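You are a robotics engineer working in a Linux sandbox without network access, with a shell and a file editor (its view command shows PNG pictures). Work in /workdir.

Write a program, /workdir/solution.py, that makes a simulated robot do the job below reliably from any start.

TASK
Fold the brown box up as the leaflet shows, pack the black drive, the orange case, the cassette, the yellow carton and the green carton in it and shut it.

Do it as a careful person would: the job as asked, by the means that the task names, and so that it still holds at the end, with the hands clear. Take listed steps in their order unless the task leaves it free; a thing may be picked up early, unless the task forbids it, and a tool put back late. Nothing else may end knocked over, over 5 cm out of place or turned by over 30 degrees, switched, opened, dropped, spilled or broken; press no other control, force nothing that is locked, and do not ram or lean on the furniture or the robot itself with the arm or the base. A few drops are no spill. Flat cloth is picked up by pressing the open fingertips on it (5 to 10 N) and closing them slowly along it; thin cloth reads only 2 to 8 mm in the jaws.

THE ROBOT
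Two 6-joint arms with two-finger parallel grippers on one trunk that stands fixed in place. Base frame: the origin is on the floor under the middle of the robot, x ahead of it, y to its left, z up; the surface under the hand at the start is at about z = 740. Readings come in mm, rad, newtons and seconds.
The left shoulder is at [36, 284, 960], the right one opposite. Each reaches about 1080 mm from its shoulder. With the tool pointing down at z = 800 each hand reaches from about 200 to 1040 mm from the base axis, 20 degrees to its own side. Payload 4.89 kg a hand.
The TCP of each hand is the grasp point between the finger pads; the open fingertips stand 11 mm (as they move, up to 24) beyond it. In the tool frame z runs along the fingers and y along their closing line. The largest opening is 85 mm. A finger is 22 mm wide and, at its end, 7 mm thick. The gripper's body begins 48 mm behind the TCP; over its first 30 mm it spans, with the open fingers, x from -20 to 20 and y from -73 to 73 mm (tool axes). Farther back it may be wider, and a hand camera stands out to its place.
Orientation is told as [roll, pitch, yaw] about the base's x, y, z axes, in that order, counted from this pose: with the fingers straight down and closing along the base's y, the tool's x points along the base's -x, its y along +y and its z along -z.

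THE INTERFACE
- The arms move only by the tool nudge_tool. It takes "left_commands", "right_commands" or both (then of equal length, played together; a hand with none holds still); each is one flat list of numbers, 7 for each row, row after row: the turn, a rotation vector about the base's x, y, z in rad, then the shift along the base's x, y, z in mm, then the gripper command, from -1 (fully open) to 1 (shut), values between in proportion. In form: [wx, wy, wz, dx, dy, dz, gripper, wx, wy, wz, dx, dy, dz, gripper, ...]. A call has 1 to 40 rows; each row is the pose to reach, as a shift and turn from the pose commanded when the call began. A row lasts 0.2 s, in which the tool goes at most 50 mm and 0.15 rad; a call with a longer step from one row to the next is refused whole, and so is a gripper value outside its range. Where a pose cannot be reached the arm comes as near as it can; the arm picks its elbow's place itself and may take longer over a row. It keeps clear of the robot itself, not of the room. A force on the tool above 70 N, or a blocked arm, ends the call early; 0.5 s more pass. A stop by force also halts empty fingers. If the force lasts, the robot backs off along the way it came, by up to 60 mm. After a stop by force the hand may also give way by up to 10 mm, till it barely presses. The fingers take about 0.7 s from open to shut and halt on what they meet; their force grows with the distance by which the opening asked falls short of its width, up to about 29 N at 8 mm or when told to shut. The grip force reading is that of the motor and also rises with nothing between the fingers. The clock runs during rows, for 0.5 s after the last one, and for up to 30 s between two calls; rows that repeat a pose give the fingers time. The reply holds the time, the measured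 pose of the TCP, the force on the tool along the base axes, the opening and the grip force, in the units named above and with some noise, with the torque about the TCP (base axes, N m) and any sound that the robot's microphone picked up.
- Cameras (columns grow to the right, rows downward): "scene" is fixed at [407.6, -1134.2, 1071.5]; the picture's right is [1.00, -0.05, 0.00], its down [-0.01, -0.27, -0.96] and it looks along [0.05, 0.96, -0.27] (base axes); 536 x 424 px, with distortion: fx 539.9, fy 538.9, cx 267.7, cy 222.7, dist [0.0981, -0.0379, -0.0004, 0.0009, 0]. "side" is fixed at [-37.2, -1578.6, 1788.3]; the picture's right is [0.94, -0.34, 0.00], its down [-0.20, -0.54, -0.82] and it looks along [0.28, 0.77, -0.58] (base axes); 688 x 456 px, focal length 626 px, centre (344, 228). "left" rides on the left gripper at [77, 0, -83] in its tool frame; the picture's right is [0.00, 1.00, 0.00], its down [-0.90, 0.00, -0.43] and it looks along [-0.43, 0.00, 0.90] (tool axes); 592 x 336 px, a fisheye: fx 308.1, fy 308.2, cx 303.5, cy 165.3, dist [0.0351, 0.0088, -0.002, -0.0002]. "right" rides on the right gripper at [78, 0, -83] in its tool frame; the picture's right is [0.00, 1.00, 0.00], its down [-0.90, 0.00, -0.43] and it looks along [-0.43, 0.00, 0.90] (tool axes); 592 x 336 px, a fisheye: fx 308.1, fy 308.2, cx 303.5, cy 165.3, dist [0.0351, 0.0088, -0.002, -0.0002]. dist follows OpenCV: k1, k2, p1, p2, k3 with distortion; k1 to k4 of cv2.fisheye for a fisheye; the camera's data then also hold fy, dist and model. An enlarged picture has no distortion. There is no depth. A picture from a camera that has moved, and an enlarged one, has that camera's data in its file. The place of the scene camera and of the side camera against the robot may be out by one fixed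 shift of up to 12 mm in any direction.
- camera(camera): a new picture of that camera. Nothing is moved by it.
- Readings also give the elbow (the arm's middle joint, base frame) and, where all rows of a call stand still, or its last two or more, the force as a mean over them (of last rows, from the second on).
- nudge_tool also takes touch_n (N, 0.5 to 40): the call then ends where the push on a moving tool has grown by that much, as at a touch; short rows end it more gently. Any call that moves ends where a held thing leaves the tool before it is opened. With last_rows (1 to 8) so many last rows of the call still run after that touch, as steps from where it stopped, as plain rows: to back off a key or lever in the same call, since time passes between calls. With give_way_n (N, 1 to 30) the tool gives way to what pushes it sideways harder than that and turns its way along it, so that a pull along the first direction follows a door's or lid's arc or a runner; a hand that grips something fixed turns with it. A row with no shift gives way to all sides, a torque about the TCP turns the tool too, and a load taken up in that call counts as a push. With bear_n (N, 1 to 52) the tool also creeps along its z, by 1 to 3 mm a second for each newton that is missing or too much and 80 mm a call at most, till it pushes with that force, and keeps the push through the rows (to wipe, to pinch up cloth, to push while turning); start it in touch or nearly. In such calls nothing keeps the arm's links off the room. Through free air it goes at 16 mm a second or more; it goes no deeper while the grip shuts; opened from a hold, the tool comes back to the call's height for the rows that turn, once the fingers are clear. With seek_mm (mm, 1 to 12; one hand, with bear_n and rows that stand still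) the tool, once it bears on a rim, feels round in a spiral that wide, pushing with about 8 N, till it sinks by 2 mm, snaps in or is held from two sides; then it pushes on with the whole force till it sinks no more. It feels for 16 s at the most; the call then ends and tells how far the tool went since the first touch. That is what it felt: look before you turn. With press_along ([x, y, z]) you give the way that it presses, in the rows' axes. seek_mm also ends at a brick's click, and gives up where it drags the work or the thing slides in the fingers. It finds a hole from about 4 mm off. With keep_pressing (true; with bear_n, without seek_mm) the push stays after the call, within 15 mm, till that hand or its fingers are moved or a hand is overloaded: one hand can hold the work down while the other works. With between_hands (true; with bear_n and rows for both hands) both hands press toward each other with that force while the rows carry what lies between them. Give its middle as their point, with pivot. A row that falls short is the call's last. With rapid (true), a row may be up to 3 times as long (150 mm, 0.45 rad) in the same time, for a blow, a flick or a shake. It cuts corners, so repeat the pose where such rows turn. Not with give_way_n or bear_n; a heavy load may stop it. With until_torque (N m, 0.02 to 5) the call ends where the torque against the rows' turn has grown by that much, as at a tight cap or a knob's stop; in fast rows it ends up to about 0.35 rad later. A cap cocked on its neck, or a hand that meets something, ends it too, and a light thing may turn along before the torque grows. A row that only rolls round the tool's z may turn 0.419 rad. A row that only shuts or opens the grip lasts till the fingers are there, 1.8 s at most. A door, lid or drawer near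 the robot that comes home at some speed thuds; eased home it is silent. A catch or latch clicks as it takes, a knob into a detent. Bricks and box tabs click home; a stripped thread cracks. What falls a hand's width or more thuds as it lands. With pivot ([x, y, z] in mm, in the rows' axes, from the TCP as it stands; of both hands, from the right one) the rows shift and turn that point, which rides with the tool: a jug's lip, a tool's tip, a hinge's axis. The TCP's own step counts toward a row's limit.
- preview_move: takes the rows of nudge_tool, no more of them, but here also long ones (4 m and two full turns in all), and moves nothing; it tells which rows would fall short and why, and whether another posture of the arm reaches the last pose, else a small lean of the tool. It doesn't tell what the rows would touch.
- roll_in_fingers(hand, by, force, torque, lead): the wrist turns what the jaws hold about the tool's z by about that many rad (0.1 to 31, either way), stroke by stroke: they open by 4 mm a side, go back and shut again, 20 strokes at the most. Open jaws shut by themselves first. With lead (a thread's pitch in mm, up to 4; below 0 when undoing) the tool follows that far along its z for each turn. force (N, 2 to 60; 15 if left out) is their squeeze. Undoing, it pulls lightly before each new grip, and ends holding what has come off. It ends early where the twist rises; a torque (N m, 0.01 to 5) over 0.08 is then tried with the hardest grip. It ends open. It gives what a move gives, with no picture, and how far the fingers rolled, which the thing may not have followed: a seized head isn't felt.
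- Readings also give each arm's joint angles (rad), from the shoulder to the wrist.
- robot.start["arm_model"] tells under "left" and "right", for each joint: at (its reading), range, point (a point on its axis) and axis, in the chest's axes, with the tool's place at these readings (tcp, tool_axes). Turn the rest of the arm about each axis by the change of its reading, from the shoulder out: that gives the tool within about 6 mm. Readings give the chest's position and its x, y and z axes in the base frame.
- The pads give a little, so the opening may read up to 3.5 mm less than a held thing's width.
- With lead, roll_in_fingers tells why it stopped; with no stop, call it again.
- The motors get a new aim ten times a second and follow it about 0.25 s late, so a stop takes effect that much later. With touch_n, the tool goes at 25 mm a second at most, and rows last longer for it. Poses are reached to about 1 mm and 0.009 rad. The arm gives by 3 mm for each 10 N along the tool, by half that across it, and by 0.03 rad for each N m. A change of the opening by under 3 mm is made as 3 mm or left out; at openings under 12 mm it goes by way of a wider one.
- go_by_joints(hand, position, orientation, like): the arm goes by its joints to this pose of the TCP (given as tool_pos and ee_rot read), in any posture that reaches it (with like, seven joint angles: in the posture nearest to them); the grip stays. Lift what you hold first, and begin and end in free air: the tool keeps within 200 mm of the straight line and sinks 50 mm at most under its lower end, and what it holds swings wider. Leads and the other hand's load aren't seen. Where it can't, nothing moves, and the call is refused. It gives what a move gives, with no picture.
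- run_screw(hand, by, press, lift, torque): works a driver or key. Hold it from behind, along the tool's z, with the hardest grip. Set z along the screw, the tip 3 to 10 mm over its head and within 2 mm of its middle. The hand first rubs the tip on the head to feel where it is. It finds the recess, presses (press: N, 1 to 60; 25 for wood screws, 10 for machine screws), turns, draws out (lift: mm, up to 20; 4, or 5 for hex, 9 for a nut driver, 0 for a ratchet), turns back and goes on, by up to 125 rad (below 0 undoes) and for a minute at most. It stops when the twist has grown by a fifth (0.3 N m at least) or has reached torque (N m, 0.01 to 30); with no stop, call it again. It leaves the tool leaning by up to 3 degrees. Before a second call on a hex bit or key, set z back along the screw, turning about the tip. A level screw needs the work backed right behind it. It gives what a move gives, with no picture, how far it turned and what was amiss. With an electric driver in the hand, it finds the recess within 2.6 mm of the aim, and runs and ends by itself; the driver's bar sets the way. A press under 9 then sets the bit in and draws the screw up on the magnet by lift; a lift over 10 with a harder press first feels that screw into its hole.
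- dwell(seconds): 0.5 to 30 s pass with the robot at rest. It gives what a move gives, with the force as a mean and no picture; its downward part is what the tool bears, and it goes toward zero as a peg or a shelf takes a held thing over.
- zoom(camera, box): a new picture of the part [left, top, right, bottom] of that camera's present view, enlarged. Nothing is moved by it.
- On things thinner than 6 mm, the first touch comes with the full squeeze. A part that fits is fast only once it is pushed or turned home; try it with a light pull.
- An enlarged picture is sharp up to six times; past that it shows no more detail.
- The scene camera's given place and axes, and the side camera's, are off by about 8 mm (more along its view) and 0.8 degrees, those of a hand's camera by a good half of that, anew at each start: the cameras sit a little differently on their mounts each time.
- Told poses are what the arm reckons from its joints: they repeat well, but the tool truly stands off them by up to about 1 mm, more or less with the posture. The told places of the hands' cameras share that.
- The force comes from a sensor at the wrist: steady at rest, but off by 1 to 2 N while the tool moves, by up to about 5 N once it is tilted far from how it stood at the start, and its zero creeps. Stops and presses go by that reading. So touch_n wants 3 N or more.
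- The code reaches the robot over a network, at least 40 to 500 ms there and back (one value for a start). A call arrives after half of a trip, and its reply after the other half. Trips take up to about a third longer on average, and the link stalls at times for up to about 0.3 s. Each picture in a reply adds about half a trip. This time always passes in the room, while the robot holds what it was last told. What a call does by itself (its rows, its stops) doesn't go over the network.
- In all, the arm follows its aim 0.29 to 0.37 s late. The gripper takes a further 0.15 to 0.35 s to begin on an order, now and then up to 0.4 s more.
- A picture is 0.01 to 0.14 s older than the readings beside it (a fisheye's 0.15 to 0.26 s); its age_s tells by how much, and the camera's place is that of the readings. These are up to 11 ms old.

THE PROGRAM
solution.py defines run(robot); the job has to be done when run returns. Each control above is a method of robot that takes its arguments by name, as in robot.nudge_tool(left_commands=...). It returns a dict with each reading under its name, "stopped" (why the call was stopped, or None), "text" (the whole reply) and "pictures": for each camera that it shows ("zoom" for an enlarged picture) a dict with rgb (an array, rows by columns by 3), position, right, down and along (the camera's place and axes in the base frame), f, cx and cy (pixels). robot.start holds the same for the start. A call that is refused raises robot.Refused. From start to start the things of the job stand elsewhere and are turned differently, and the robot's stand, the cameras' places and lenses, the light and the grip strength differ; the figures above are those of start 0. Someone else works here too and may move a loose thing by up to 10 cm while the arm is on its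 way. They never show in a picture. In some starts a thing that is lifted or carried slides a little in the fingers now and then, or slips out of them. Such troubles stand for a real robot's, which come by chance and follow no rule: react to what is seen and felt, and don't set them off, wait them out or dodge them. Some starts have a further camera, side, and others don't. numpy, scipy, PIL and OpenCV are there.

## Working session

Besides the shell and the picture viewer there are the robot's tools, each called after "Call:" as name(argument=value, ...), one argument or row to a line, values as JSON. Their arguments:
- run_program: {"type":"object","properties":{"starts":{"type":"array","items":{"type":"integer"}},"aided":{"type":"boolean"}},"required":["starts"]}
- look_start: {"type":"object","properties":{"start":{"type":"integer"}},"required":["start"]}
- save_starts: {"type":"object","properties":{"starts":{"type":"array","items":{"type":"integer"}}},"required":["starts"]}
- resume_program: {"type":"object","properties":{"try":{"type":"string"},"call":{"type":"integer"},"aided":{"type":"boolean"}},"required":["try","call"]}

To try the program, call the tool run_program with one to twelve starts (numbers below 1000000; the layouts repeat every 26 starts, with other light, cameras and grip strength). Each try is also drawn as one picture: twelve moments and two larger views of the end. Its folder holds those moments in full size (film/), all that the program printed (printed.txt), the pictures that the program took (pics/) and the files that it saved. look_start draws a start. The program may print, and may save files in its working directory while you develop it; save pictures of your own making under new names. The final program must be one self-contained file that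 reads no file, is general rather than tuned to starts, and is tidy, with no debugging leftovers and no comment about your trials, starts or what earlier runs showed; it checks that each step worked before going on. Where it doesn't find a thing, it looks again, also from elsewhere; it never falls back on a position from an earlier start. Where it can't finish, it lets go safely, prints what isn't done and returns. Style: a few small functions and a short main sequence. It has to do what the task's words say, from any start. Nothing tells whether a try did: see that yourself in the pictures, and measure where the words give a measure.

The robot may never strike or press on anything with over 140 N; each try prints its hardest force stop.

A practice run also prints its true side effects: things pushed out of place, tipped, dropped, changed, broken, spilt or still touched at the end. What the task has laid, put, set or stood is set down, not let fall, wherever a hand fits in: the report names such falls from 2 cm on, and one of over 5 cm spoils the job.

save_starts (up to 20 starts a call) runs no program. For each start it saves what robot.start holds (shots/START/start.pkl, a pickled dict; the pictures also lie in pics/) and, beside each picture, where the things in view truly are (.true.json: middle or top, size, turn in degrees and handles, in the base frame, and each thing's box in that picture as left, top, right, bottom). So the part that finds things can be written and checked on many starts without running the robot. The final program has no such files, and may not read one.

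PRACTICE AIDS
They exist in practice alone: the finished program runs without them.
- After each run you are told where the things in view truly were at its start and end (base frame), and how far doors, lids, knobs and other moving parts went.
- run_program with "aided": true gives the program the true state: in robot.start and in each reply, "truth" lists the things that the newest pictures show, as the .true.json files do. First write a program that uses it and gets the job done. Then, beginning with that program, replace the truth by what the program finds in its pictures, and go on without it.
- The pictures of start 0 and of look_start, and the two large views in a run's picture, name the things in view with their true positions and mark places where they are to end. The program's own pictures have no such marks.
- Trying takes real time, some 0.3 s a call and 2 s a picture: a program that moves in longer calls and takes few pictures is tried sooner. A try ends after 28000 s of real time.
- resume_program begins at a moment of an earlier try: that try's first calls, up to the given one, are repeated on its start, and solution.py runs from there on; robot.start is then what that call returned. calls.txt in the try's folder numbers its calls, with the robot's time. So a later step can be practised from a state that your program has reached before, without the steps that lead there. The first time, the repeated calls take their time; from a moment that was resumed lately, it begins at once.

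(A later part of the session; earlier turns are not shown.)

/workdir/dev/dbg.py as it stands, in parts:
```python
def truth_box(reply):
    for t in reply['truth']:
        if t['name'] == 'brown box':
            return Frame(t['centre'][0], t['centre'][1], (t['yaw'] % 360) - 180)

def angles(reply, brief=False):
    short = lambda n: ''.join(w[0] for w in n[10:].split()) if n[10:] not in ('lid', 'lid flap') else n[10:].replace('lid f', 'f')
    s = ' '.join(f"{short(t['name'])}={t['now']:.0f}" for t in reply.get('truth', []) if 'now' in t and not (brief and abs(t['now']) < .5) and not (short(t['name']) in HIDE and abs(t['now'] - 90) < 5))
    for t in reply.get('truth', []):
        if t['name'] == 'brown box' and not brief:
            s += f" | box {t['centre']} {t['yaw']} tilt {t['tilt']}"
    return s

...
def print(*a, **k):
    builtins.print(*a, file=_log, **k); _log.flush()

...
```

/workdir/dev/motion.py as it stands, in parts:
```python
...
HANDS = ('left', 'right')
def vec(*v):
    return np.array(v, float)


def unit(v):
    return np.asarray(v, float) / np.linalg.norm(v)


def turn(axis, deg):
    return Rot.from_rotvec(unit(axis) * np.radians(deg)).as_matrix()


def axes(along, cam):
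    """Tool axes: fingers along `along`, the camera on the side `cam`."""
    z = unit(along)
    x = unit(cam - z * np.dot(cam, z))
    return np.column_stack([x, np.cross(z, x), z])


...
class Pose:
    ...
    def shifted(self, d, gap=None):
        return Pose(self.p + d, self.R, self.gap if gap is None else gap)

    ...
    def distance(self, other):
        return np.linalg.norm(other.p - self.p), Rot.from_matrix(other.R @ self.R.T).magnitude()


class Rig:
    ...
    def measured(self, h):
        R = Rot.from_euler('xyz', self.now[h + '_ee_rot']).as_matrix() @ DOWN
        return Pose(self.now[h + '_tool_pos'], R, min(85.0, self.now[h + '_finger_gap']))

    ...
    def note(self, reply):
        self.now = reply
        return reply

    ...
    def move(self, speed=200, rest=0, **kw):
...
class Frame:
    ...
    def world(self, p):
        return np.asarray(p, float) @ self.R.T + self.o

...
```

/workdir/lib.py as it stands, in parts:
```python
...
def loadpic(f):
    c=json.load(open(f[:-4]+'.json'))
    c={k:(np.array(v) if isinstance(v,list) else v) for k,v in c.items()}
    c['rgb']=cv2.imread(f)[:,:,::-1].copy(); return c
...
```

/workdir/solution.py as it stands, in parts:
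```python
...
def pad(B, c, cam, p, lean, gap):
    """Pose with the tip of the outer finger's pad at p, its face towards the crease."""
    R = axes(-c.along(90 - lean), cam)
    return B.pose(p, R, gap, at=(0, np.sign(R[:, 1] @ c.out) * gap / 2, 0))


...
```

```bash
cd /workdir; cat > dev/vision.py <<'EOF'

TABLE, CARD = 740.0, 2.8
T = CARD / 2


def mirrored(half):
    return half + [(-x, y) for x, y in half[::-1]]


# Each panel: its parent, a point of its crease, the way it points when flat, and its outline on the flat blank.
PANELS = {
    'base': (None, (0, 0), Y, mirrored([(96.5, -86.5), (96.5, 86.5)])),
    'front': ('base', (0, 86.5), Y, mirrored([(98, 86.5), (98, 137.6)])),
    'rim': ('front', (0, 137.6), Y, mirrored([(92, 137.6), (92, 144.3)])),
    'inner': ('rim', (0, 144.3), Y, mirrored([(92, 144.3), (92, 194), (70, 194), (70, 197), (36, 197), (36, 194)])),
    'back': ('base', (0, -86.5), -Y, mirrored([(96, -86.5), (96, -138)])),
    'lid': ('back', (0, -138), -Y, mirrored([(92, -138), (92, -301)])),
    'flap': ('lid', (0, -301), -Y, mirrored([(87, -301), (77, -343)])),
}
for s in (-1, 1):
    PANELS['side', s] = ('base', (s * 96.5, 0), s * X, [(s * 96.5, -83), (s * 147.5, -83), (s * 147.5, 83), (s * 96.5, 83)])
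    PANELS['wing', s] = ('lid', (s * 92, 0), s * X, [(s * (92 + d), -143 - 49 * (d / 43) ** 2) for d in (0, 11, 22, 33, 43)]
                         + [(s * 135, -279), (s * 92, -293)])
    for e in (-1, 1):
        PANELS['ear', s, e] = (('side', s), (0, e * 83), e * Y,
                               [(s * x, e * y) for x, y in ((99.5, 83), (146, 83), (146, 121), (136, 141), (99.5, 141))])


def unfold(folds):
    """The corners and the normal of each panel in the box's frame, for these crease angles."""
    place, out = {None: (np.eye(3), np.zeros(3))}, {}
    for name, (parent, hinge, way, outline) in PANELS.items():
        (R, t), o, Q = place[parent], vec(*hinge, T), turn(np.cross(way, Z), folds.get(name, 0))
        place[name] = R, t = R @ Q, R @ (o - Q @ o) + t
        out[name] = np.array([(x, y, T) for x, y in outline]) @ R.T + t, R[:, 2]
    return out


class View:
    """A picture from a hand's camera; `mount` corrects the told place of the camera."""

    def __init__(self, picture, mount):
        self.data, self.mount = picture, mount
        self.rgb = cv2.GaussianBlur(picture['rgb'].astype(np.float32), (0, 0), 0.7)
        self.told = np.array([picture['right'], picture['down'], picture['along']])

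    def project(self, points):
        c = self.data
        q = (points - c['position']) @ self.told.T - self.mount[:3]
        q = q @ Rot.from_rotvec(np.radians(self.mount[3:])).as_matrix()
        r = np.hypot(q[..., 0], q[..., 1]) + 1e-9
        a = np.minimum(np.arctan2(r, q[..., 2]), 1.7)
        s = a * np.polyval([*c['dist'][::-1], 1], a * a) / r
        return q[..., :2] * s[..., None] * (c['f'], c['fy']) + (c['cx'], c['cy'])

    def sample(self, uv):
        uv = uv.astype(np.float32)
        return cv2.remap(self.rgb, uv[..., 0], uv[..., 1], cv2.INTER_LINEAR)
EOF
cat > vt.py <<'EOF'
import numpy as np, cv2, json, sys, glob
exec(open('dev/motion.py').read()); exec(open('dev/vision.py').read())
from lib import loadpic
def overlay(v,B,folds,scale=2,pts=None):
    im=cv2.resize(v.data['rgb'][:,:,::-1],None,fx=scale,fy=scale,interpolation=cv2.INTER_CUBIC)
    for n,(P,_) in unfold(folds).items():
        Q=np.concatenate([np.linspace(a,b,8,endpoint=False) for a,b in zip(P,np.roll(P,-1,0))])
        uv=(v.project(B.world(Q))+.5)*scale-.5
        cv2.polylines(im,[np.round(uv*16).astype(np.int32)],True,(255,0,0),1,cv2.LINE_AA,4)
    if pts is not None:
        for p in pts: cv2.circle(im,tuple(np.round(((p+.5)*scale-.5)*16).astype(int)),24,(0,0,255),-1,cv2.LINE_AA,4)
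    return im
EOF
python3 - <<'EOF'
exec(open('vt.py').read())
B=Frame(410,-282,-23)
ims=[overlay(View(loadpic(f'runs/004_start0/pics/{n}_right.png'),np.zeros(6)),B,{},1.3) for n in ('020','023','025','027')]
cv2.imwrite('pics/m.png',np.vstack([np.hstack(ims[:2]),np.hstack(ims[2:])]))
EOF
```

```text
(no output)
```

View /workdir/pics/m.png

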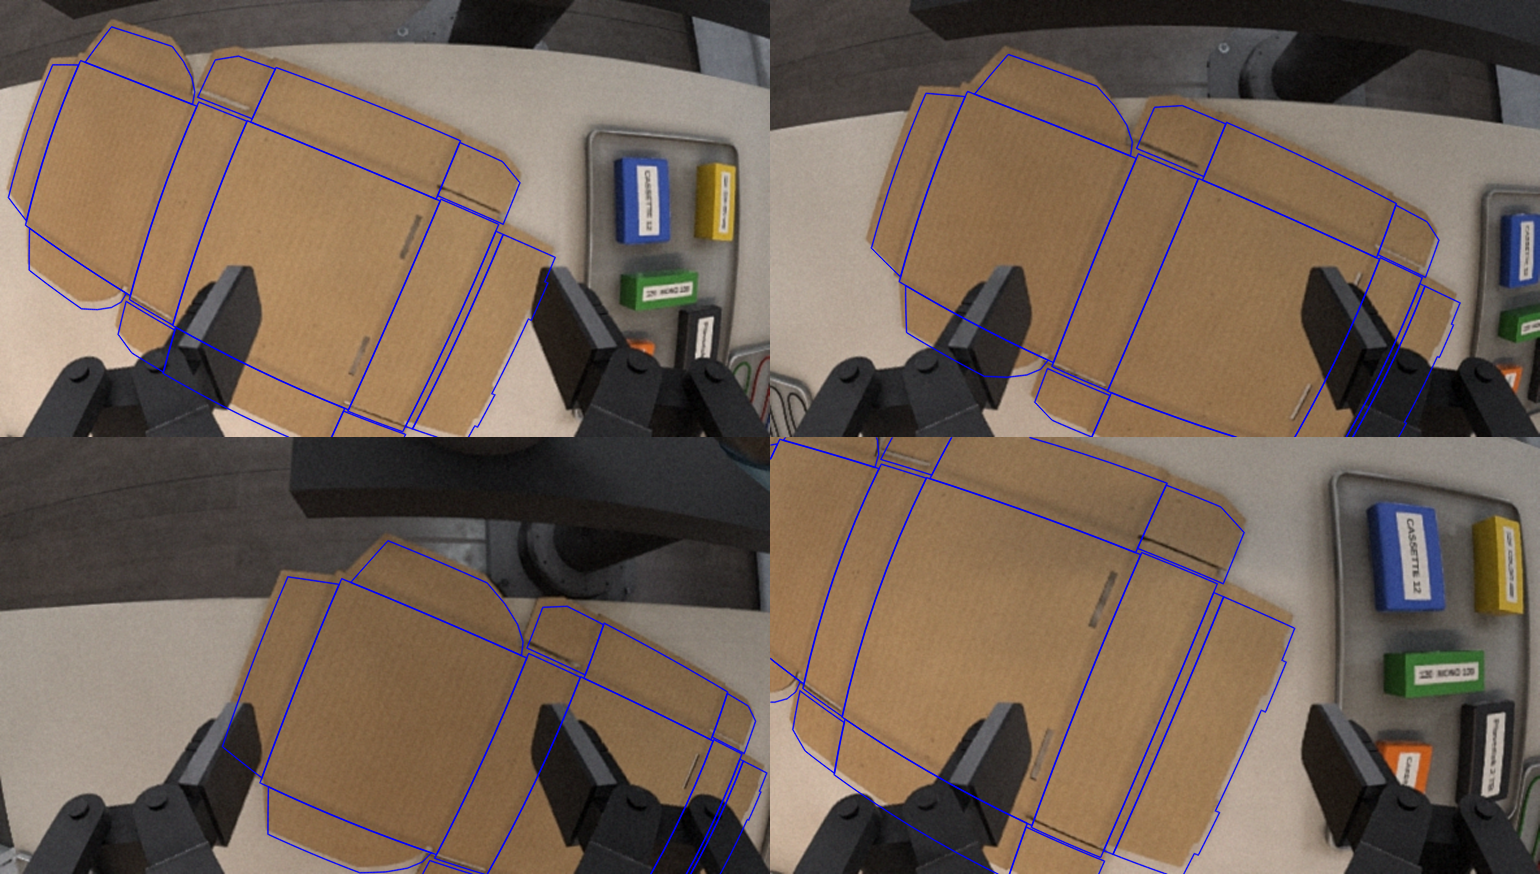

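```bash
cd /workdir; python3 - <<'EOF'
s=open('dev/vision.py').read()
i=s.index('def unfold')
s=s[:i]+'''def ring(corners, step=8.0):
    """The outline through these corners, with a point every few millimetres."""
    corners = np.array(corners, float)
    return np.concatenate([np.linspace(a, b, int(np.linalg.norm(b - a).round() / step) + 1, endpoint=False)
                           for a, b in zip(corners, np.roll(corners, -1, 0))])


RINGS = {name: ring([(x, y, T) for x, y in panel[3]]) for name, panel in PANELS.items()}


def box_faces(B, folds):
    """The outline of each panel in the room, for these crease angles."""
    place = {None: (B.R, B.o)}
    for name, (parent, crease, way, _) in PANELS.items():
        (R, t), o = place[parent], vec(*crease, T)
        Q = cv2.Rodrigues(vec(way[1], -way[0], 0) * np.radians(folds.get(name, 0)))[0]
        place[name] = R @ Q, R @ (o - Q @ o) + t
    return [RINGS[name] @ place[name][0].T + place[name][1] for name in PANELS]


class View:
    """A picture from a hand's camera; `mount` corrects the told place of the camera (mm and degrees)."""

    def __init__(self, picture, mount):
        self.data, self.mount = picture, mount
        self.rgb = cv2.GaussianBlur(picture['rgb'].astype(np.float32), (0, 0), 0.8)
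        self.told = np.array([picture['right'], picture['down'], picture['along']])
        red, _, blue = cv2.split(self.rgb)
        self.warm, self.light = (red - blue) / (red + blue + 15), self.rgb.mean(2)

    def project(self, points):
        c = self.data
        q = ((points - c['position']) @ self.told.T - self.mount[:3]) @ cv2.Rodrigues(np.radians(self.mount[3:]))[0]
        r = np.hypot(q[..., 0], q[..., 1]) + 1e-9
        a = np.minimum(np.arctan2(r, q[..., 2]), 1.7)
        s = a * np.polyval([*c['dist'][::-1], 1], a * a) / r
        return q[..., :2] * s[..., None] * (c['f'], c['fy']) + (c['cx'], c['cy'])

    def cover(self, faces, scale=1):
        mask = np.zeros(np.multiply(self.light.shape, scale), np.uint8)
        for face in faces:
            cv2.fillPoly(mask, [np.round(((self.project(face) + 0.5) * scale - 0.5) * 16).astype(np.int32)], 1, shift=4)
        return mask

    def cardness(self, faces):
        """Per pixel: 1 on card, -1 on the table, NaN where it is too dark to tell."""
        near = cv2.dilate(self.cover(faces), np.ones((61, 61), np.uint8)) > 0
        bright = self.light > 0.42 * np.percentile(self.light[near], 70)
        warm = self.warm[near & bright]
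        table, card = np.percentile(warm, (3, 85))
        for _ in range(5):
            table, card = (np.median(warm[(warm > (table + card) / 2) == k]) for k in (False, True))
        return np.where(bright, np.clip((2 * self.warm - card - table) / (card - table), -1.2, 1.2), np.nan)


def pick(image, uv, outside=np.nan):
    uv = uv.astype(np.float32)
    return cv2.remap(image, uv[..., 0], uv[..., 1], cv2.INTER_LINEAR, borderValue=outside)


def midpoints(faces):
    return np.concatenate([(face + np.roll(face, -1, 0)) / 2 for face in faces])


def silhouette(view, faces, likeness, reach):
    """Match the model's outline to the picture: the points matched, their normals and where the edge is seen."""
    uv = view.project(midpoints(faces))
    way = np.concatenate([np.roll(p, -1, 0) - p for p in map(view.project, faces)])
    normal = way[:, ::-1] * (1, -1) / (np.linalg.norm(way, axis=1, keepdims=True) + 1e-9)
    across = lambda px: uv[:, None] + np.asarray(px)[:, None] * normal[:, None]
    covered = pick(view.cover(faces, 3), across([-4, -1.2, 1.2, 4]) * 3 + 1, 1) > 0
    plus, minus = ~covered[:, 2:].any(1) & covered[:, 0], ~covered[:, :2].any(1) & covered[:, 3]
    normal[minus] *= -1
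    px = np.arange(-reach - 3, reach + 3.1, 0.5)
    step = np.r_[np.ones(6), 0, -np.ones(6)] / 12
    drop = np.nan_to_num(np.lib.stride_tricks.sliding_window_view(pick(likeness, across(px)), 13, 1) @ step)
    px, best = px[6:-6], drop.max(1)
    peak = np.maximum(drop - 0.8 * best[:, None], 0) * (abs(px - px[drop.argmax(1), None]) < 2.1) + 1e-9
    found = np.flatnonzero((plus | minus) & (best > 0.45) & (np.linalg.norm(way, axis=1) > 1.5))
    return found, normal[found], (uv + normal * ((peak @ px) / peak.sum(1))[:, None])[found]


def fit_outline(views, likeness, model, start, spread, reaches=(12, 7, 4, 3)):
    """Adjust the parameters of `model` till its outline lies on the edges seen; also gives the number of points that agree."""
    p = start = np.array(start, float)
    for reach in reaches:
        faces = model(p)
        matches = [silhouette(v, faces, like, reach) for v, like in zip(views, likeness)]

        def misses(q):
            points = midpoints(model(q))
            return np.concatenate([((v.project(points[i]) - seen) * n).sum(1) for v, (i, n, seen) in zip(views, matches)])

        for _ in range(3):
            miss = misses(p)
            J = np.column_stack([(misses(p + d) - miss) / 0.01 for d in np.diag(0.01 * np.array(spread, float))])
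            weight = 0.3 / (1 + (miss / (reach / 4)) ** 2)
            p = p - spread * np.linalg.solve(J.T * weight @ J + np.eye(len(p)), J.T * weight @ miss + (p - start) / spread)
    return p, int((abs(misses(p)) < 1.2).sum())
'''
open('dev/vision.py','w').write(s)
s=open('vt.py').read()
i=s.index('def overlay')
s=s[:i]+'''def overlay(v,faces,scale=2,pts=None):
    im=cv2.resize(v.data['rgb'][:,:,::-1],None,fx=scale,fy=scale,interpolation=cv2.INTER_CUBIC)
    for Q in faces:
        uv=(v.project(Q)+.5)*scale-.5
        cv2.polylines(im,[np.round(uv*16).astype(np.int32)],True,(255,0,0),1,cv2.LINE_AA,4)
    if pts is not None:
        for p in pts: cv2.circle(im,tuple(int(k) for k in np.round(((p+.5)*scale-.5)*16)),24,(0,0,255),-1,cv2.LINE_AA,4)
    return im
def grid(ims,cols=2):
    ims=list(ims)
    while len(ims)%cols: ims.append(ims[0]*0)
    cv2.imwrite('pics/m.png',np.vstack([np.hstack(ims[i:i+cols]) for i in range(0,len(ims),cols)]))
np.set_printoptions(precision=2,suppress=True,linewidth=170)
'''
open('vt.py','w').write(s)
EOF
cat > t1.py <<'EOF'
exec(open('vt.py').read())
import time
mount=np.zeros(6)
vs=[View(loadpic(f'runs/004_start0/pics/{n}_right.png'),mount) for n in ('020','023','025','027')]
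def model(p):
    mount[:]=p[3:]
    return box_faces(Frame(*p[:3]),{})
p0=[410,-282,-23,0,0,0,0,0,0]
t=time.time()
L=[v.cardness(model(p0)) for v in vs]
p,n=fit_outline(vs,L,model,p0,[10,10,3,4,4,4,.5,.5,.5]); print(p,n,time.time()-t)
faces=model(p)
# residual per model point
acc={}
names=[n for n in PANELS for _ in RINGS[n]]; flat=midpoints(list(RINGS.values()))
for v,l in zip(vs,L):
    i,nn,seen=silhouette(v,faces,l,5)
    P=midpoints(faces)[i]; r=((seen-v.project(P))*nn).sum(1)
    d=np.linalg.norm(P-v.data['position'],axis=1)/308
    for k,x in zip(i,r*d): acc.setdefault(k,[]).append(x)
last=None
for k in sorted(acc):
    if names[k]!=last: print('\n',names[k],end=': '); last=names[k]
    print(f'({flat[k][0]:.0f},{flat[k][1]:.0f}){np.median(acc[k]):+.1f}',end=' ')
grid([overlay(v,faces,1.3,silhouette(v,faces,l,4)[2]) for v,l in zip(vs,L)])
EOF
python3 t1.py
```

```text
[ 403.59 -281.92  -22.51   -0.12    0.95    1.14   -0.2     0.25   -0.4 ] 460 0.20089340209960938

 rim: (92,141)+1.8 (-92,141)+2.5 
 inner: (92,148)+1.6 (92,155)+1.3 (92,162)+0.9 (92,169)+0.7 (92,176)+0.0 (92,183)-0.3 (92,190)-0.6 (88,194)+0.1 (81,194)+0.5 (74,194)+0.4 (70,196)+0.4 (67,197)+0.3 (60,197)+0.3 (53,197)+0.3 (46,197)+0.3 (39,197)+0.2 (36,196)-0.9 (32,194)+0.3 (25,194)+0.2 (18,194)+0.4 (11,194)+0.3 (4,194)+0.4 (-4,194)+0.4 (-11,194)+0.3 (-18,194)+0.5 (-25,194)+0.2 (-32,194)-1.0 (-36,196)-0.8 (-39,197)-2.9 (-46,197)-2.3 (-53,197)-2.7 (-60,197)-2.5 (-67,197)-2.4 (-74,194)-2.5 (-81,194)-1.1 (-88,194)-1.2 (-92,190)-1.0 (-92,183)-0.4 (-92,176)+0.2 (-92,169)+0.6 (-92,162)+1.0 (-92,155)+1.3 (-92,148)+1.8 
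 lid: (92,-142)+0.5 (92,-297)+1.1 (88,-301)+0.8 (-88,-301)+2.6 (-92,-297)+2.3 (-92,-142)+1.2 
 flap: (86,-304)+0.5 (84,-312)+0.5 (83,-318)+0.3 (81,-326)-0.1 (80,-332)-0.2 (78,-340)-0.4 (73,-343)+0.8 (65,-343)+0.7 (58,-343)+0.5 (50,-343)+0.6 (42,-343)+0.8 (35,-343)+0.5 (27,-343)+1.0 (19,-343)+1.0 (12,-343)+1.1 (4,-343)+1.1 (-4,-343)+1.1 (-12,-343)+1.1 (-19,-343)+0.9 (-27,-343)+1.3 (-35,-343)+1.2 (-42,-343)+1.3 (-50,-343)+1.6 (-58,-343)+2.6 (-65,-343)+2.3 (-73,-343)+2.3 (-78,-340)-0.8 (-80,-332)-0.3 (-81,-326)+0.1 (-83,-318)+0.3 (-84,-312)+0.7 (-86,-304)+0.8 
 ('side', -1): (-148,-79)-0.2 (-148,-71)-0.2 (-148,-63)-0.0 (-148,-55)-0.0 (-148,-47)+0.1 (-148,-40)-0.1 (-148,-32)+0.0 (-148,-24)+0.0 (-148,-16)+0.1 (-148,-8)+0.1 (-148,0)+0.1 (-148,8)+0.3 (-148,16)+0.1 (-148,24)+0.3 (-148,32)-0.0 (-148,40)+0.1 (-148,47)+0.1 (-148,55)+0.1 (-148,63)+0.1 (-148,71)-0.0 (-148,79)+0.0 
 ('wing', -1): (-95,-144)+0.5 (-106,-149)+0.8 (-111,-153)-1.0 (-116,-158)-1.1 (-120,-164)-0.4 (-123,-169)-0.8 (-127,-175)+0.5 (-130,-182)+0.7 (-133,-189)+0.7 (-135,-196)+0.3 (-135,-204)+0.3 (-135,-212)+0.2 (-135,-220)+0.1 (-135,-228)-0.1 (-135,-236)+0.1 (-135,-243)+0.2 (-135,-251)+0.1 (-135,-259)+0.5 (-135,-267)+0.3 (-135,-275)-0.1 (-131,-280)-0.6 (-124,-282)+0.2 (-117,-285)+0.8 (-110,-287)+1.4 (-103,-290)+1.9 (-96,-292)+2.2 
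 ('ear', -1, -1): (-146,-87)-0.3 (-146,-94)-0.9 (-146,-102)-0.4 (-146,-110)-0.7 (-146,-117)-0.3 (-144,-124)+0.3 (-141,-131)+0.5 (-138,-138)+0.4 (-132,-141)+2.5 (-125,-141)+2.2 (-118,-141)+1.9 (-110,-141)+2.6 (-103,-141)+2.2 
 ('ear', -1, 1): (-146,87)-0.2 (-146,94)-0.3 (-146,102)-0.4 (-146,110)-0.3 (-146,117)-0.4 (-144,124)+0.3 (-141,131)+0.3 (-138,138)+0.2 (-132,141)+0.9 (-125,141)+1.1 (-118,141)+1.3 (-110,141)+1.3 (-103,141)+1.3 
 ('side', 1): (148,-79)-0.4 (148,-71)-0.1 (148,-63)-0.1 (148,-55)-0.0 (148,-47)-0.0 (148,-40)-0.1 (148,-32)+0.2 (148,-24)+0.2 (148,0)+0.0 (148,8)-0.0 (148,16)+0.2 (148,24)+0.2 (148,32)+0.2 (148,40)+0.2 (148,47)-0.0 (148,71)-1.1 (148,79)+0.2 
 ('wing', 1): (95,-144)-1.3 (100,-145)-0.1 (106,-149)-0.2 (111,-153)-0.1 (116,-158)-0.2 (120,-164)+0.4 (123,-169)+0.1 (127,-175)+0.4 (130,-182)+0.4 (133,-189)+0.2 (135,-196)+0.0 (135,-204)-0.2 (135,-212)-0.2 (135,-220)-0.1 (135,-228)-0.1 (135,-236)-0.1 (135,-243)+0.4 (135,-251)+0.4 (135,-259)+0.4 (135,-267)+0.4 (135,-275)+0.6 (131,-280)-1.2 (124,-282)-0.5 (117,-285)+0.1 (110,-287)+0.5 (103,-290)+0.9 (96,-292)+1.2 
 ('ear', 1, -1): (146,-87)-0.4 (146,-94)-0.3 (146,-102)-0.6 (146,-110)-0.6 (146,-117)-0.4 (144,-124)-0.2 (141,-131)-0.5 (138,-138)-0.3 (132,-141)-0.1 (125,-141)+0.1 (118,-141)+0.5 (110,-141)+0.4 (103,-141)+0.1 
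 ('ear', 1, 1): (110,141)+3.0 (103,141)+3.0 
```

View /workdir/pics/m.png

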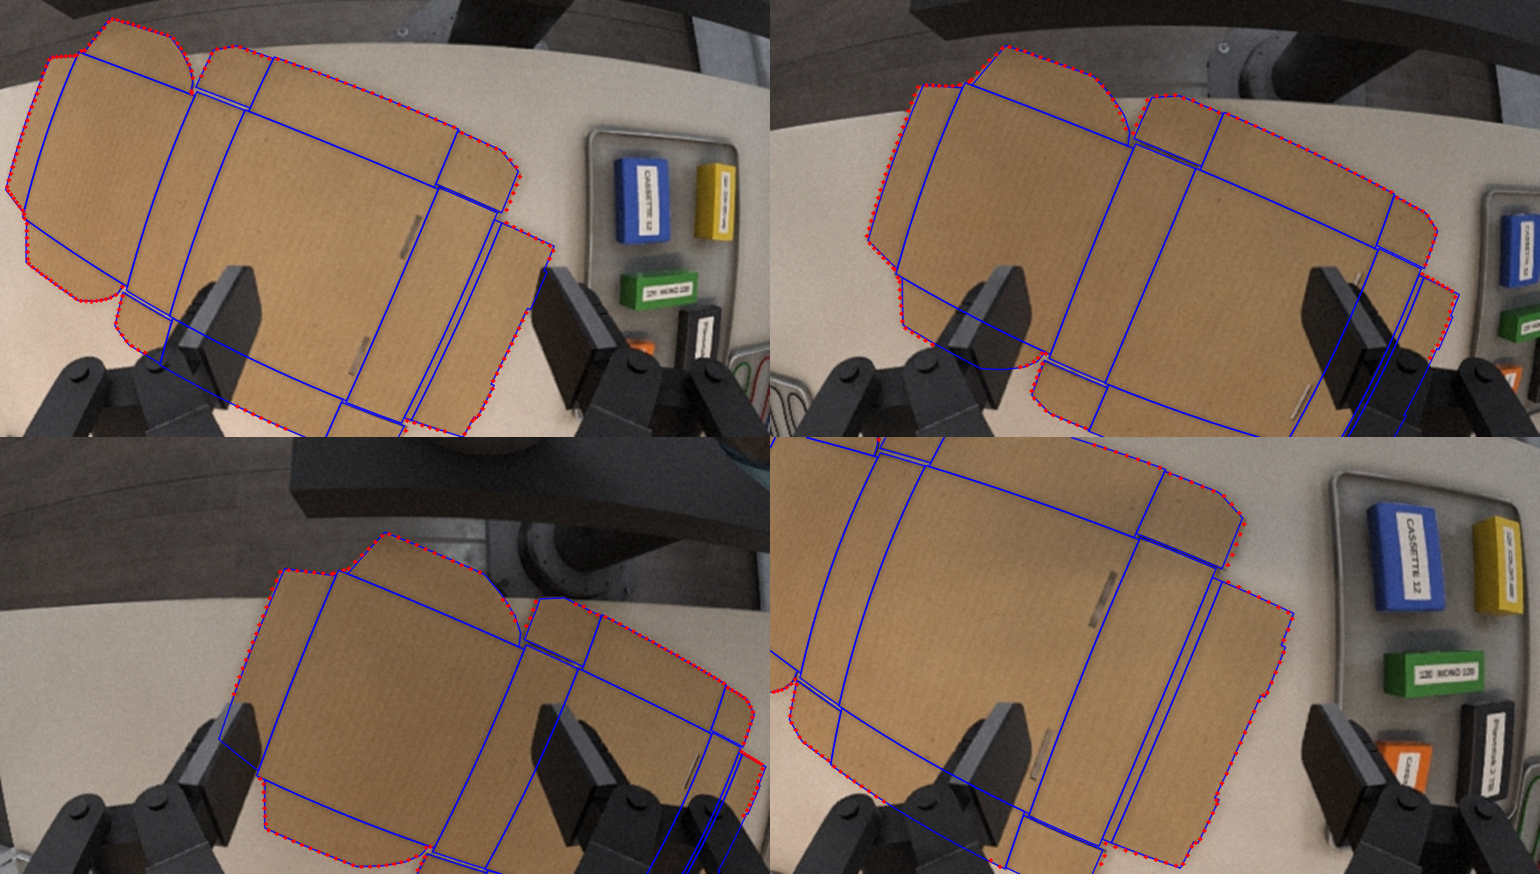

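```bash
cd /workdir; python3 - <<'EOF'
s=open('dev/vision.py').read()
s=s.replace("mirrored([(92, 137.6), (92, 144.3)])","mirrored([(94, 137.6), (94, 144.3)])")
s=s.replace("mirrored([(92, 144.3), (92, 194),","mirrored([(94, 144.3), (91, 194),")
s=s.replace("mirrored([(87, -301), (77, -343)])","mirrored([(88, -301), (76, -343.5)])")
s=s.replace("[(s * 135, -279), (s * 92, -293)]","[(s * 135, -278), (s * 92, -295)]")
s=s.replace("(136, 141), (99.5, 141)","(135.5, 142), (99.5, 142)")
s+='''

def plan_view(view, image, z, mm=3.0):
    """`image` as it lies on the level z, with x down the rows and y along the columns; also each cell's place."""
    x, y, _ = view.data['position']
    grid = np.stack(np.meshgrid(np.arange(x - 360, x + 360, mm), np.arange(y - 600, y + 600, mm), [z], indexing='ij'), -1)[:, :, 0]
    return pick(image, view.project(grid)), grid


def stencil(outlines, yaw, half, mm=3.0):
    mask = np.zeros((2 * half + 1,) * 2, np.float32)
    for points in outlines:
        cv2.fillPoly(mask, [np.round((points @ turn(Z, yaw).T)[:, 1::-1] / mm + half).astype(np.int32)], 1)
    return mask


def spot_blank(view):
    """Search the whole picture for the flat blank: its frame, and the share of it that shows as card."""
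    bright = view.light > 0.35 * np.percentile(view.light, 90)
    table = np.percentile(view.warm[bright], 35)
    brown = (abs(view.warm - table - 0.23) < 0.14) * np.float32(2) - 1
    plan, grid = plan_view(view, np.where(bright, brown, np.float32(-0.1)), TABLE, 5)
    plan, best = np.pad(np.nan_to_num(plan), 75), (0, None)
    for yaw in range(-180, 180, 3):
        mask = stencil(RINGS.values(), yaw, 75, 5)
        score = cv2.matchTemplate(plan, 1.5 * mask - 0.5 * cv2.dilate(mask, np.ones((7, 7))), cv2.TM_CCORR) / mask.sum()
        if score.max() > best[0]:
            best = score.max(), Frame(*grid.reshape(-1, 3)[score.argmax(), :2], yaw)
    return best
'''
open('dev/vision.py','w').write(s)
EOF
cat > dev/s1.py <<'EOF'

def own(h):
    return Y if h == 'left' else -Y

def overhead(place, cam):
    """The pose that puts a hand's camera at `place`, looking straight down."""
    R = axes(0.43 * cam - 0.9 * Z, cam)
    return Pose(place - R @ vec(77, 0, -83), R, 85)

def look(rig, h, pose):
    rig.move(**{h: [pose]}, speed=240, rest=1)
    rig.note(rig.robot.camera(camera=h))
    return View(rig.now['pictures'][h], rig.mount[h])

def run(robot):
    rig = Rig(robot); rig.mount = {h: np.zeros(6) for h in HANDS}
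    TB = truth_box(robot.start)
    park = {'left': overhead(vec(440, 200, 1200), -X), 'right': overhead(vec(440, -280, 1200), -X)}
    rig.move(**{h: [rig.aim[h].shifted(Z * 60), park[h]] for h in HANDS}, speed=240)
    views = {h: [look(rig, h, park[h])] for h in HANDS}
    score, B = spot_blank(views['right'][0])
    print('spot', score, B.o, B.yaw, 'true', TB.o, TB.yaw)
    for h, plan in (('right', [(-60, -X, 300), (-210, -Y, 260), (40, Y, 300)]), ('left', [(-20, -X, 300), (70, Y, 260), (-60, unit(-X - Y), 330)])):
        for y, cam, z in plan:
            views[h].append(look(rig, h, overhead(B.world(vec(0, y, z)), B.R @ cam)))
            print(h, y, rig.measured(h).distance(rig.aim[h]), np.round(rig.now[h + '_joint angles'], 1))
        rig.move(**{h: [park[h].shifted(own(h) * 150)]}, speed=240)
    def model(p):
        rig.mount['left'][:], rig.mount['right'][:] = p[3:9], p[9:]
        return box_faces(Frame(*p[:3]), {})
    vs = views['left'][1:] + views['right']
    p0 = [*B.o[:2], B.yaw] + [0] * 12
    p, n = fit_outline(vs, [v.cardness(model(p0)) for v in vs], model, p0, [15, 15, 4] + [4, 4, 4, .5, .5, .5] * 2)
    print('fit', p.round(2), n, 'err', (p[:3] - [*TB.o[:2], TB.yaw]).round(1), 't', rig.now['t'])
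EOF
cat > mk.sh <<'EOF'
#!/bin/bash
cd /workdir; cat dev/motion.py dev/vision.py dev/dbg.py "$@" > solution.py; python3 -c "import ast;ast.parse(open('solution.py').read())"
EOF
./mk.sh dev/s1.py; python3 - <<'EOF'
exec(open('vt.py').read())
import time; t=time.time()
s,B=spot_blank(View(loadpic('runs/003_start0/pics/010_right.png'),np.zeros(6))); print(s,B.o,B.yaw,time.time()-t)
EOF
```

```text
1.0186526 [ 405.2 -284.6  740. ] -24 0.17918729782104492
```

Call:
run_program(
  starts=[1,2,8,25],
  aided=true,
)

```text
start 1: the program crashed; ended at 10 s after 7 calls; force stops 0; side effects: none; picture: runs/025_start1/film.png
truly, at the start (base frame, mm): brown box middle [431.0, -177.0, 741.0], turned 172.0 degrees; black drive middle [468.0, 167.0, 752.0], turned -89.0 degrees; brown box inside top [431.0, -179.0, 743.0], turned 172.0 degrees; orange case middle [477.0, 84.0, 752.0], turned -97.0 degrees; cassette middle [327.0, 95.0, 752.0], turned -90.0 degrees; yellow carton middle [331.0, 177.0, 757.0], turned -96.0 degrees; green carton middle [404.0, 109.0, 757.0], turned 0.0 degrees; box leaflet middle [714.0, -366.0, 873.0], turned -107.0 degrees; blue audio plug middle [691.0, 372.0, 751.0], turned 90.0 degrees; yellow audio plug middle [641.0, 392.0, 751.0], turned 90.0 degrees; yellow audio plug middle [691.0, 416.0, 751.0], turned 90.0 degrees; blue audio plug middle [641.0, 348.0, 751.0], turned 90.0 degrees; red audio plug middle [691.0, 328.0, 751.0], turned 90.0 degrees; red audio plug middle [641.0, 304.0, 751.0], turned 90.0 degrees; green audio plug middle [691.0, 284.0, 751.0], turned 90.0 degrees; audio lead tray middle [600.0, 338.0, 745.0], turned -90.0 degrees
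truly, at the end (base frame, mm): brown box middle [431.0, -177.0, 741.0], turned 172.0 degrees; black drive middle [468.0, 167.0, 752.0], turned -89.0 degrees; brown box inside top [431.0, -179.0, 743.0], turned 172.0 degrees; orange case middle [477.0, 84.0, 752.0], turned -97.0 degrees; cassette middle [327.0, 95.0, 752.0], turned -90.0 degrees; yellow carton middle [331.0, 177.0, 757.0], turned -96.0 degrees; green carton middle [404.0, 109.0, 757.0], turned 0.0 degrees; brown box back wall middle [416.0, -289.0, 741.0], turned to -0.0 degrees (shut 90.0, open 0.0); brown box left back ear middle [537.0, -305.0, 741.0], turned to 0.0 degrees (shut 90.0, open 0.0); brown box left side middle [552.0, -194.0, 741.0], turned to 0.0 degrees (shut 90.0, open 0.0); brown box lid middle [401.0, -395.0, 741.0], turned to 0.0 degrees (shut 90.0, open 0.0); brown box right back ear middle [295.0, -272.0, 741.0], turned to 0.0 degrees (shut 90.0, open 0.0); brown box right side middle [310.0, -161.0, 741.0], turned to 0.0 degrees (shut 90.0, open 0.0); brown box left lid wing middle [512.0, -413.0, 741.0], turned to 0.0 degrees (shut 90.0, open 0.0); brown box front wall middle [446.0, -66.0, 741.0], turned to -0.0 degrees (shut 90.0, open 0.0); brown box left front ear middle [567.0, -83.0, 741.0], turned to -0.0 degrees (shut 90.0, open 0.0)
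truly, parts that move: brown box back wall turns from 90 (shut) to 0 (open) degrees: -0 at the start, -0 to -0 on the way, -0 at the end; brown box left back ear turns from 90 (shut) to 0 (open) degrees: 0 at the start, 0 to 0 on the way, 0 at the end; brown box left side turns from 90 (shut) to 0 (open) degrees: 0 at the start, 0 to 0 on the way, 0 at the end; brown box lid turns from 90 (shut) to 0 (open) degrees: 0 at the start, 0 to 0 on the way, 0 at the end; brown box left lid wing turns from 90 (shut) to 0 (open) degrees: 0 at the start, 0 to 0 on the way, 0 at the end; brown box right back ear turns from 90 (shut) to 0 (open) degrees: 0 at the start, 0 to 0 on the way, 0 at the end; brown box right side turns from 90 (shut) to 0 (open) degrees: 0 at the start, 0 to 0 on the way, 0 at the end; brown box front wall turns from 90 (shut) to 0 (open) degrees: -0 at the start, -0 to -0 on the way, -0 at the end
Traceback (most recent call last):
  File "solution.py", line 362, in run
    print(h, y, rig.measured(h).distance(rig.aim[h]), np.round(rig.now[h + '_joint angles'], 1))
                ~~~~~~~~~~~~^^^
  File "solution.py", line 57, in measured
    R = Rot.from_euler('xyz', self.now[h + '_ee_rot']).as_matrix() @ DOWN
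                              ~~~~~~~~^^^^^^^^^^^^^^^
KeyError: 'right_ee_rot'

start 2: the program crashed; ended at 7 s after 7 calls; force stops 0; side effects: none; picture: runs/025_start2/film.png
truly, at the start (base frame, mm): brown box middle [421.0, -126.0, 741.0], turned 160.0 degrees; black drive middle [448.0, 240.0, 752.0], turned -87.0 degrees; brown box inside top [421.0, -128.0, 743.0], turned 160.0 degrees; orange case middle [460.0, 158.0, 752.0], turned -95.0 degrees; cassette middle [310.0, 162.0, 752.0], turned -88.0 degrees; yellow carton middle [310.0, 245.0, 757.0], turned -94.0 degrees; green carton middle [386.0, 180.0, 757.0], turned 2.0 degrees; brown box left front ear middle [575.0, -63.0, 741.0], turned to -0.0 degrees (shut 90.0, open 0.0); brown box left side middle [536.0, -169.0, 741.0], turned to 0.0 degrees (shut 90.0, open 0.0); brown box front wall middle [460.0, -21.0, 741.0], turned to -0.0 degrees (shut 90.0, open 0.0); brown box wall top middle [471.0, 6.0, 741.0], turned to -0.0 degrees (shut 90.0, open 0.0); brown box inner wall middle [480.0, 33.0, 741.0], turned to -0.0 degrees (shut 90.0, open 0.0); red audio plug middle [691.0, 378.0, 751.0], turned 90.0 degrees; red audio plug middle [641.0, 354.0, 751.0], turned 90.0 degrees; blue audio plug middle [641.0, 398.0, 751.0], turned 90.0 degrees; green audio plug middle [691.0, 334.0, 751.0], turned 90.0 degrees
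truly, at the end (base frame, mm): brown box middle [421.0, -126.0, 741.0], turned 160.0 degrees; black drive middle [448.0, 240.0, 752.0], turned -87.0 degrees; brown box inside top [421.0, -128.0, 743.0], turned 160.0 degrees; orange case middle [460.0, 158.0, 752.0], turned -95.0 degrees; cassette middle [310.0, 162.0, 752.0], turned -88.0 degrees; yellow carton middle [310.0, 245.0, 757.0], turned -94.0 degrees; green carton middle [386.0, 180.0, 757.0], turned 2.0 degrees; brown box back wall middle [382.0, -231.0, 741.0], turned to -0.0 degrees (shut 90.0, open 0.0); brown box left back ear middle [496.0, -273.0, 741.0], turned to 0.0 degrees (shut 90.0, open 0.0); brown box left side middle [536.0, -169.0, 741.0], turned to 0.0 degrees (shut 90.0, open 0.0); brown box right back ear middle [268.0, -188.0, 741.0], turned to 0.0 degrees (shut 90.0, open 0.0); brown box lid middle [345.0, -331.0, 741.0], turned to 0.0 degrees (shut 90.0, open 0.0); brown box right side middle [307.0, -83.0, 741.0], turned to 0.0 degrees (shut 90.0, open 0.0); brown box front wall middle [460.0, -21.0, 741.0], turned to -0.0 degrees (shut 90.0, open 0.0); brown box left lid wing middle [448.0, -374.0, 741.0], turned to 0.0 degrees (shut 90.0, open 0.0); brown box left front ear middle [575.0, -63.0, 741.0], turned to -0.0 degrees (shut 90.0, open 0.0)
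truly, parts that move: brown box left front ear turns from 90 (shut) to 0 (open) degrees: -0 at the start, -0 to -0 on the way, -0 at the end; brown box left side turns from 90 (shut) to 0 (open) degrees: 0 at the start, 0 to 0 on the way, 0 at the end; brown box front wall turns from 90 (shut) to 0 (open) degrees: -0 at the start, -0 to -0 on the way, -0 at the end; brown box wall top turns from 90 (shut) to 0 (open) degrees: -0 at the start, -0 to -0 on the way, -0 at the end; brown box inner wall turns from 90 (shut) to 0 (open) degrees: -0 at the start, -0 to -0 on the way, -0 at the end; brown box left back ear turns from 90 (shut) to 0 (open) degrees: 0 at the start, 0 to 0 on the way, 0 at the end; brown box left lid wing turns from 90 (shut) to 0 (open) degrees: 0 at the start, 0 to 0 on the way, 0 at the end; brown box back wall turns from 90 (shut) to 0 (open) degrees: -0 at the start, -0 to -0 on the way, -0 at the end
Traceback (most recent call last):
  File "solution.py", line 362, in run
    print(h, y, rig.measured(h).distance(rig.aim[h]), np.round(rig.now[h + '_joint angles'], 1))
                ~~~~~~~~~~~~^^^
  File "solution.py", line 57, in measured
    R = Rot.from_euler('xyz', self.now[h + '_ee_rot']).as_matrix() @ DOWN
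                              ~~~~~~~~^^^^^^^^^^^^^^^
KeyError: 'right_ee_rot'

start 8: the program crashed; ended at 8 s after 7 calls; force stops 0; side effects: none; picture: runs/025_start8/film.png
truly, at the start (base frame, mm): brown box middle [605.0, -164.0, 741.0], turned -171.0 degrees; black drive middle [598.0, 232.0, 752.0], turned -88.0 degrees; brown box inside top [605.0, -165.0, 743.0], turned -171.0 degrees; orange case middle [609.0, 150.0, 752.0], turned -96.0 degrees; cassette middle [459.0, 157.0, 752.0], turned -89.0 degrees; yellow carton middle [460.0, 240.0, 757.0], turned -95.0 degrees; green carton middle [535.0, 173.0, 757.0], turned 1.0 degrees; brown box front wall middle [588.0, -53.0, 741.0], turned to -0.0 degrees (shut 90.0, open 0.0); brown box wall top middle [584.0, -24.0, 741.0], turned to -0.0 degrees (shut 90.0, open 0.0); brown box right front ear middle [467.0, -71.0, 741.0], turned to -0.0 degrees (shut 90.0, open 0.0); brown box inner wall middle [579.0, 4.0, 741.0], turned to -0.0 degrees (shut 90.0, open 0.0); red audio lead middle [711.0, 368.0, 746.0]; blue audio lead middle [711.0, 412.0, 746.0]; brown box right side middle [484.0, -182.0, 741.0], turned to 0.0 degrees (shut 90.0, open 0.0); green audio lead middle [711.0, 324.0, 746.0]; audio lead tray middle [750.0, 388.0, 745.0], turned -90.0 degrees
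truly, at the end (base frame, mm): brown box middle [605.0, -164.0, 741.0], turned -171.0 degrees; black drive middle [598.0, 232.0, 752.0], turned -88.0 degrees; brown box inside top [605.0, -165.0, 743.0], turned -171.0 degrees; orange case middle [609.0, 150.0, 752.0], turned -96.0 degrees; cassette middle [459.0, 157.0, 752.0], turned -89.0 degrees; yellow carton middle [460.0, 240.0, 757.0], turned -95.0 degrees; green carton middle [535.0, 173.0, 757.0], turned 1.0 degrees; brown box back wall middle [622.0, -275.0, 741.0], turned to -0.0 degrees (shut 90.0, open 0.0); brown box left back ear middle [742.0, -256.0, 741.0], turned to 0.0 degrees (shut 90.0, open 0.0); brown box left side middle [726.0, -145.0, 741.0], turned to 0.0 degrees (shut 90.0, open 0.0); brown box lid middle [638.0, -380.0, 741.0], turned to 0.0 degrees (shut 90.0, open 0.0); brown box right back ear middle [501.0, -292.0, 741.0], turned to 0.0 degrees (shut 90.0, open 0.0); brown box right side middle [484.0, -182.0, 741.0], turned to 0.0 degrees (shut 90.0, open 0.0); brown box front wall middle [588.0, -53.0, 741.0], turned to -0.0 degrees (shut 90.0, open 0.0); brown box left lid wing middle [749.0, -367.0, 741.0], turned to 0.0 degrees (shut 90.0, open 0.0); box leaflet middle [878.0, -325.0, 873.0], turned -82.0 degrees
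truly, parts that move: brown box front wall turns from 90 (shut) to 0 (open) degrees: -0 at the start, -0 to -0 on the way, -0 at the end; brown box wall top turns from 90 (shut) to 0 (open) degrees: -0 at the start, -0 to -0 on the way, -0 at the end; brown box right front ear turns from 90 (shut) to 0 (open) degrees: -0 at the start, -0 to -0 on the way, -0 at the end; brown box inner wall turns from 90 (shut) to 0 (open) degrees: -0 at the start, -0 to -0 on the way, -0 at the end; brown box right side turns from 90 (shut) to 0 (open) degrees: 0 at the start, 0 to 0 on the way, 0 at the end; brown box right back ear turns from 90 (shut) to 0 (open) degrees: 0 at the start, 0 to 0 on the way, 0 at the end; brown box right lid wing turns from 90 (shut) to 0 (open) degrees: 0 at the start, 0 to 0 on the way, 0 at the end; brown box back wall turns from 90 (shut) to 0 (open) degrees: -0 at the start, -0 to -0 on the way, -0 at the end
Traceback (most recent call last):
  File "solution.py", line 362, in run
    print(h, y, rig.measured(h).distance(rig.aim[h]), np.round(rig.now[h + '_joint angles'], 1))
                ~~~~~~~~~~~~^^^
  File "solution.py", line 57, in measured
    R = Rot.from_euler('xyz', self.now[h + '_ee_rot']).as_matrix() @ DOWN
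                              ~~~~~~~~^^^^^^^^^^^^^^^
KeyError: 'right_ee_rot'

start 25: the program crashed; ended at 8 s after 7 calls; force stops 0; side effects: none; picture: runs/025_start25/film.png
truly, at the start (base frame, mm): brown box middle [588.0, -209.0, 741.0], turned -162.0 degrees; black drive middle [604.0, 184.0, 752.0], turned -83.0 degrees; brown box inside top [589.0, -211.0, 743.0], turned -162.0 degrees; orange case middle [621.0, 103.0, 752.0], turned -91.0 degrees; cassette middle [471.0, 97.0, 752.0], turned -84.0 degrees; yellow carton middle [466.0, 180.0, 757.0], turned -90.0 degrees; green carton middle [546.0, 120.0, 757.0], turned 6.0 degrees; green audio lead middle [711.0, 275.0, 746.0]; brown box back wall middle [622.0, -316.0, 741.0], turned to -0.0 degrees (shut 90.0, open 0.0); rushes tray middle [539.0, 139.0, 745.0], turned -86.0 degrees; red audio lead middle [711.0, 319.0, 746.0]; brown box left back ear middle [738.0, -279.0, 741.0], turned to 0.0 degrees (shut 90.0, open 0.0); blue audio lead middle [711.0, 363.0, 746.0]; brown box lid middle [655.0, -418.0, 741.0], turned to 0.0 degrees (shut 90.0, open 0.0); green audio plug middle [791.0, 260.0, 751.0], turned 90.0 degrees; audio lead tray middle [750.0, 338.0, 745.0], turned -90.0 degrees
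truly, at the end (base frame, mm): brown box middle [588.0, -209.0, 741.0], turned -162.0 degrees; black drive middle [604.0, 184.0, 752.0], turned -83.0 degrees; brown box inside top [589.0, -211.0, 743.0], turned -162.0 degrees; orange case middle [621.0, 103.0, 752.0], turned -91.0 degrees; cassette middle [471.0, 97.0, 752.0], turned -84.0 degrees; yellow carton middle [466.0, 180.0, 757.0], turned -90.0 degrees; green carton middle [546.0, 120.0, 757.0], turned 6.0 degrees; brown box back wall middle [622.0, -316.0, 741.0], turned to -0.0 degrees (shut 90.0, open 0.0); brown box left back ear middle [738.0, -279.0, 741.0], turned to 0.0 degrees (shut 90.0, open 0.0); brown box left side middle [705.0, -172.0, 741.0], turned to 0.0 degrees (shut 90.0, open 0.0); brown box right back ear middle [506.0, -353.0, 741.0], turned to 0.0 degrees (shut 90.0, open 0.0); brown box right side middle [472.0, -246.0, 741.0], turned to 0.0 degrees (shut 90.0, open 0.0); brown box lid middle [655.0, -418.0, 741.0], turned to 0.0 degrees (shut 90.0, open 0.0); brown box front wall middle [554.0, -102.0, 741.0], turned to -0.0 degrees (shut 90.0, open 0.0); brown box left lid wing middle [762.0, -387.0, 741.0], turned to 0.0 degrees (shut 90.0, open 0.0); brown box left front ear middle [670.0, -65.0, 741.0], turned to -0.0 degrees (shut 90.0, open 0.0)
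truly, parts that move: brown box back wall turns from 90 (shut) to 0 (open) degrees: -0 at the start, -0 to -0 on the way, -0 at the end; brown box left back ear turns from 90 (shut) to 0 (open) degrees: 0 at the start, 0 to 0 on the way, 0 at the end; brown box lid turns from 90 (shut) to 0 (open) degrees: 0 at the start, 0 to 0 on the way, 0 at the end; brown box right side turns from 90 (shut) to 0 (open) degrees: 0 at the start, 0 to 0 on the way, 0 at the end; brown box right back ear turns from 90 (shut) to 0 (open) degrees: 0 at the start, 0 to 0 on the way, 0 at the end; brown box right front ear turns from 90 (shut) to 0 (open) degrees: -0 at the start, -0 to -0 on the way, -0 at the end; brown box right lid wing turns from 90 (shut) to 0 (open) degrees: 0 at the start, 0 to 0 on the way, 0 at the end; brown box front wall turns from 90 (shut) to 0 (open) degrees: -0 at the start, -0 to -0 on the way, -0 at the end
Traceback (most recent call last):
  File "solution.py", line 362, in run
    print(h, y, rig.measured(h).distance(rig.aim[h]), np.round(rig.now[h + '_joint angles'], 1))
                ~~~~~~~~~~~~^^^
  File "solution.py", line 57, in measured
    R = Rot.from_euler('xyz', self.now[h + '_ee_rot']).as_matrix() @ DOWN
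                              ~~~~~~~~^^^^^^^^^^^^^^^
KeyError: 'right_ee_rot'
```

```bash
cd /workdir; for d in $(ls -d runs/* | tail -4); do echo $d; cat $d/log.txt; stat -c '%y' $d/pics/000_left.png $d/log.txt; done
```

```text
runs/025_start1
spot 0.9686046 [ 440.  -179.4  740. ] -9 true [ 431. -177.  740.] -8.0
1970-01-01 00:00:00.000000000 +0000
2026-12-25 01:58:50.937268342 +0000
runs/025_start2
spot 1.0271778 [ 418.8 -125.2  740. ] -21 true [ 421. -126.  740.] -20.0
1970-01-01 00:00:00.000000000 +0000
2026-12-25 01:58:49.501268281 +0000
runs/025_start25
spot 0.67582774 [ 585.1 -206.3  740. ] 18 true [ 588. -209.  740.] 18.0
1970-01-01 00:00:00.000000000 +0000
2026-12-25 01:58:51.409268361 +0000
runs/025_start8
spot 0.70230496 [ 605.6 -165.2  740. ] 9 true [ 605. -164.  740.] 9.0
1970-01-01 00:00:00.000000000 +0000
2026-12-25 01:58:50.177268309 +0000
```

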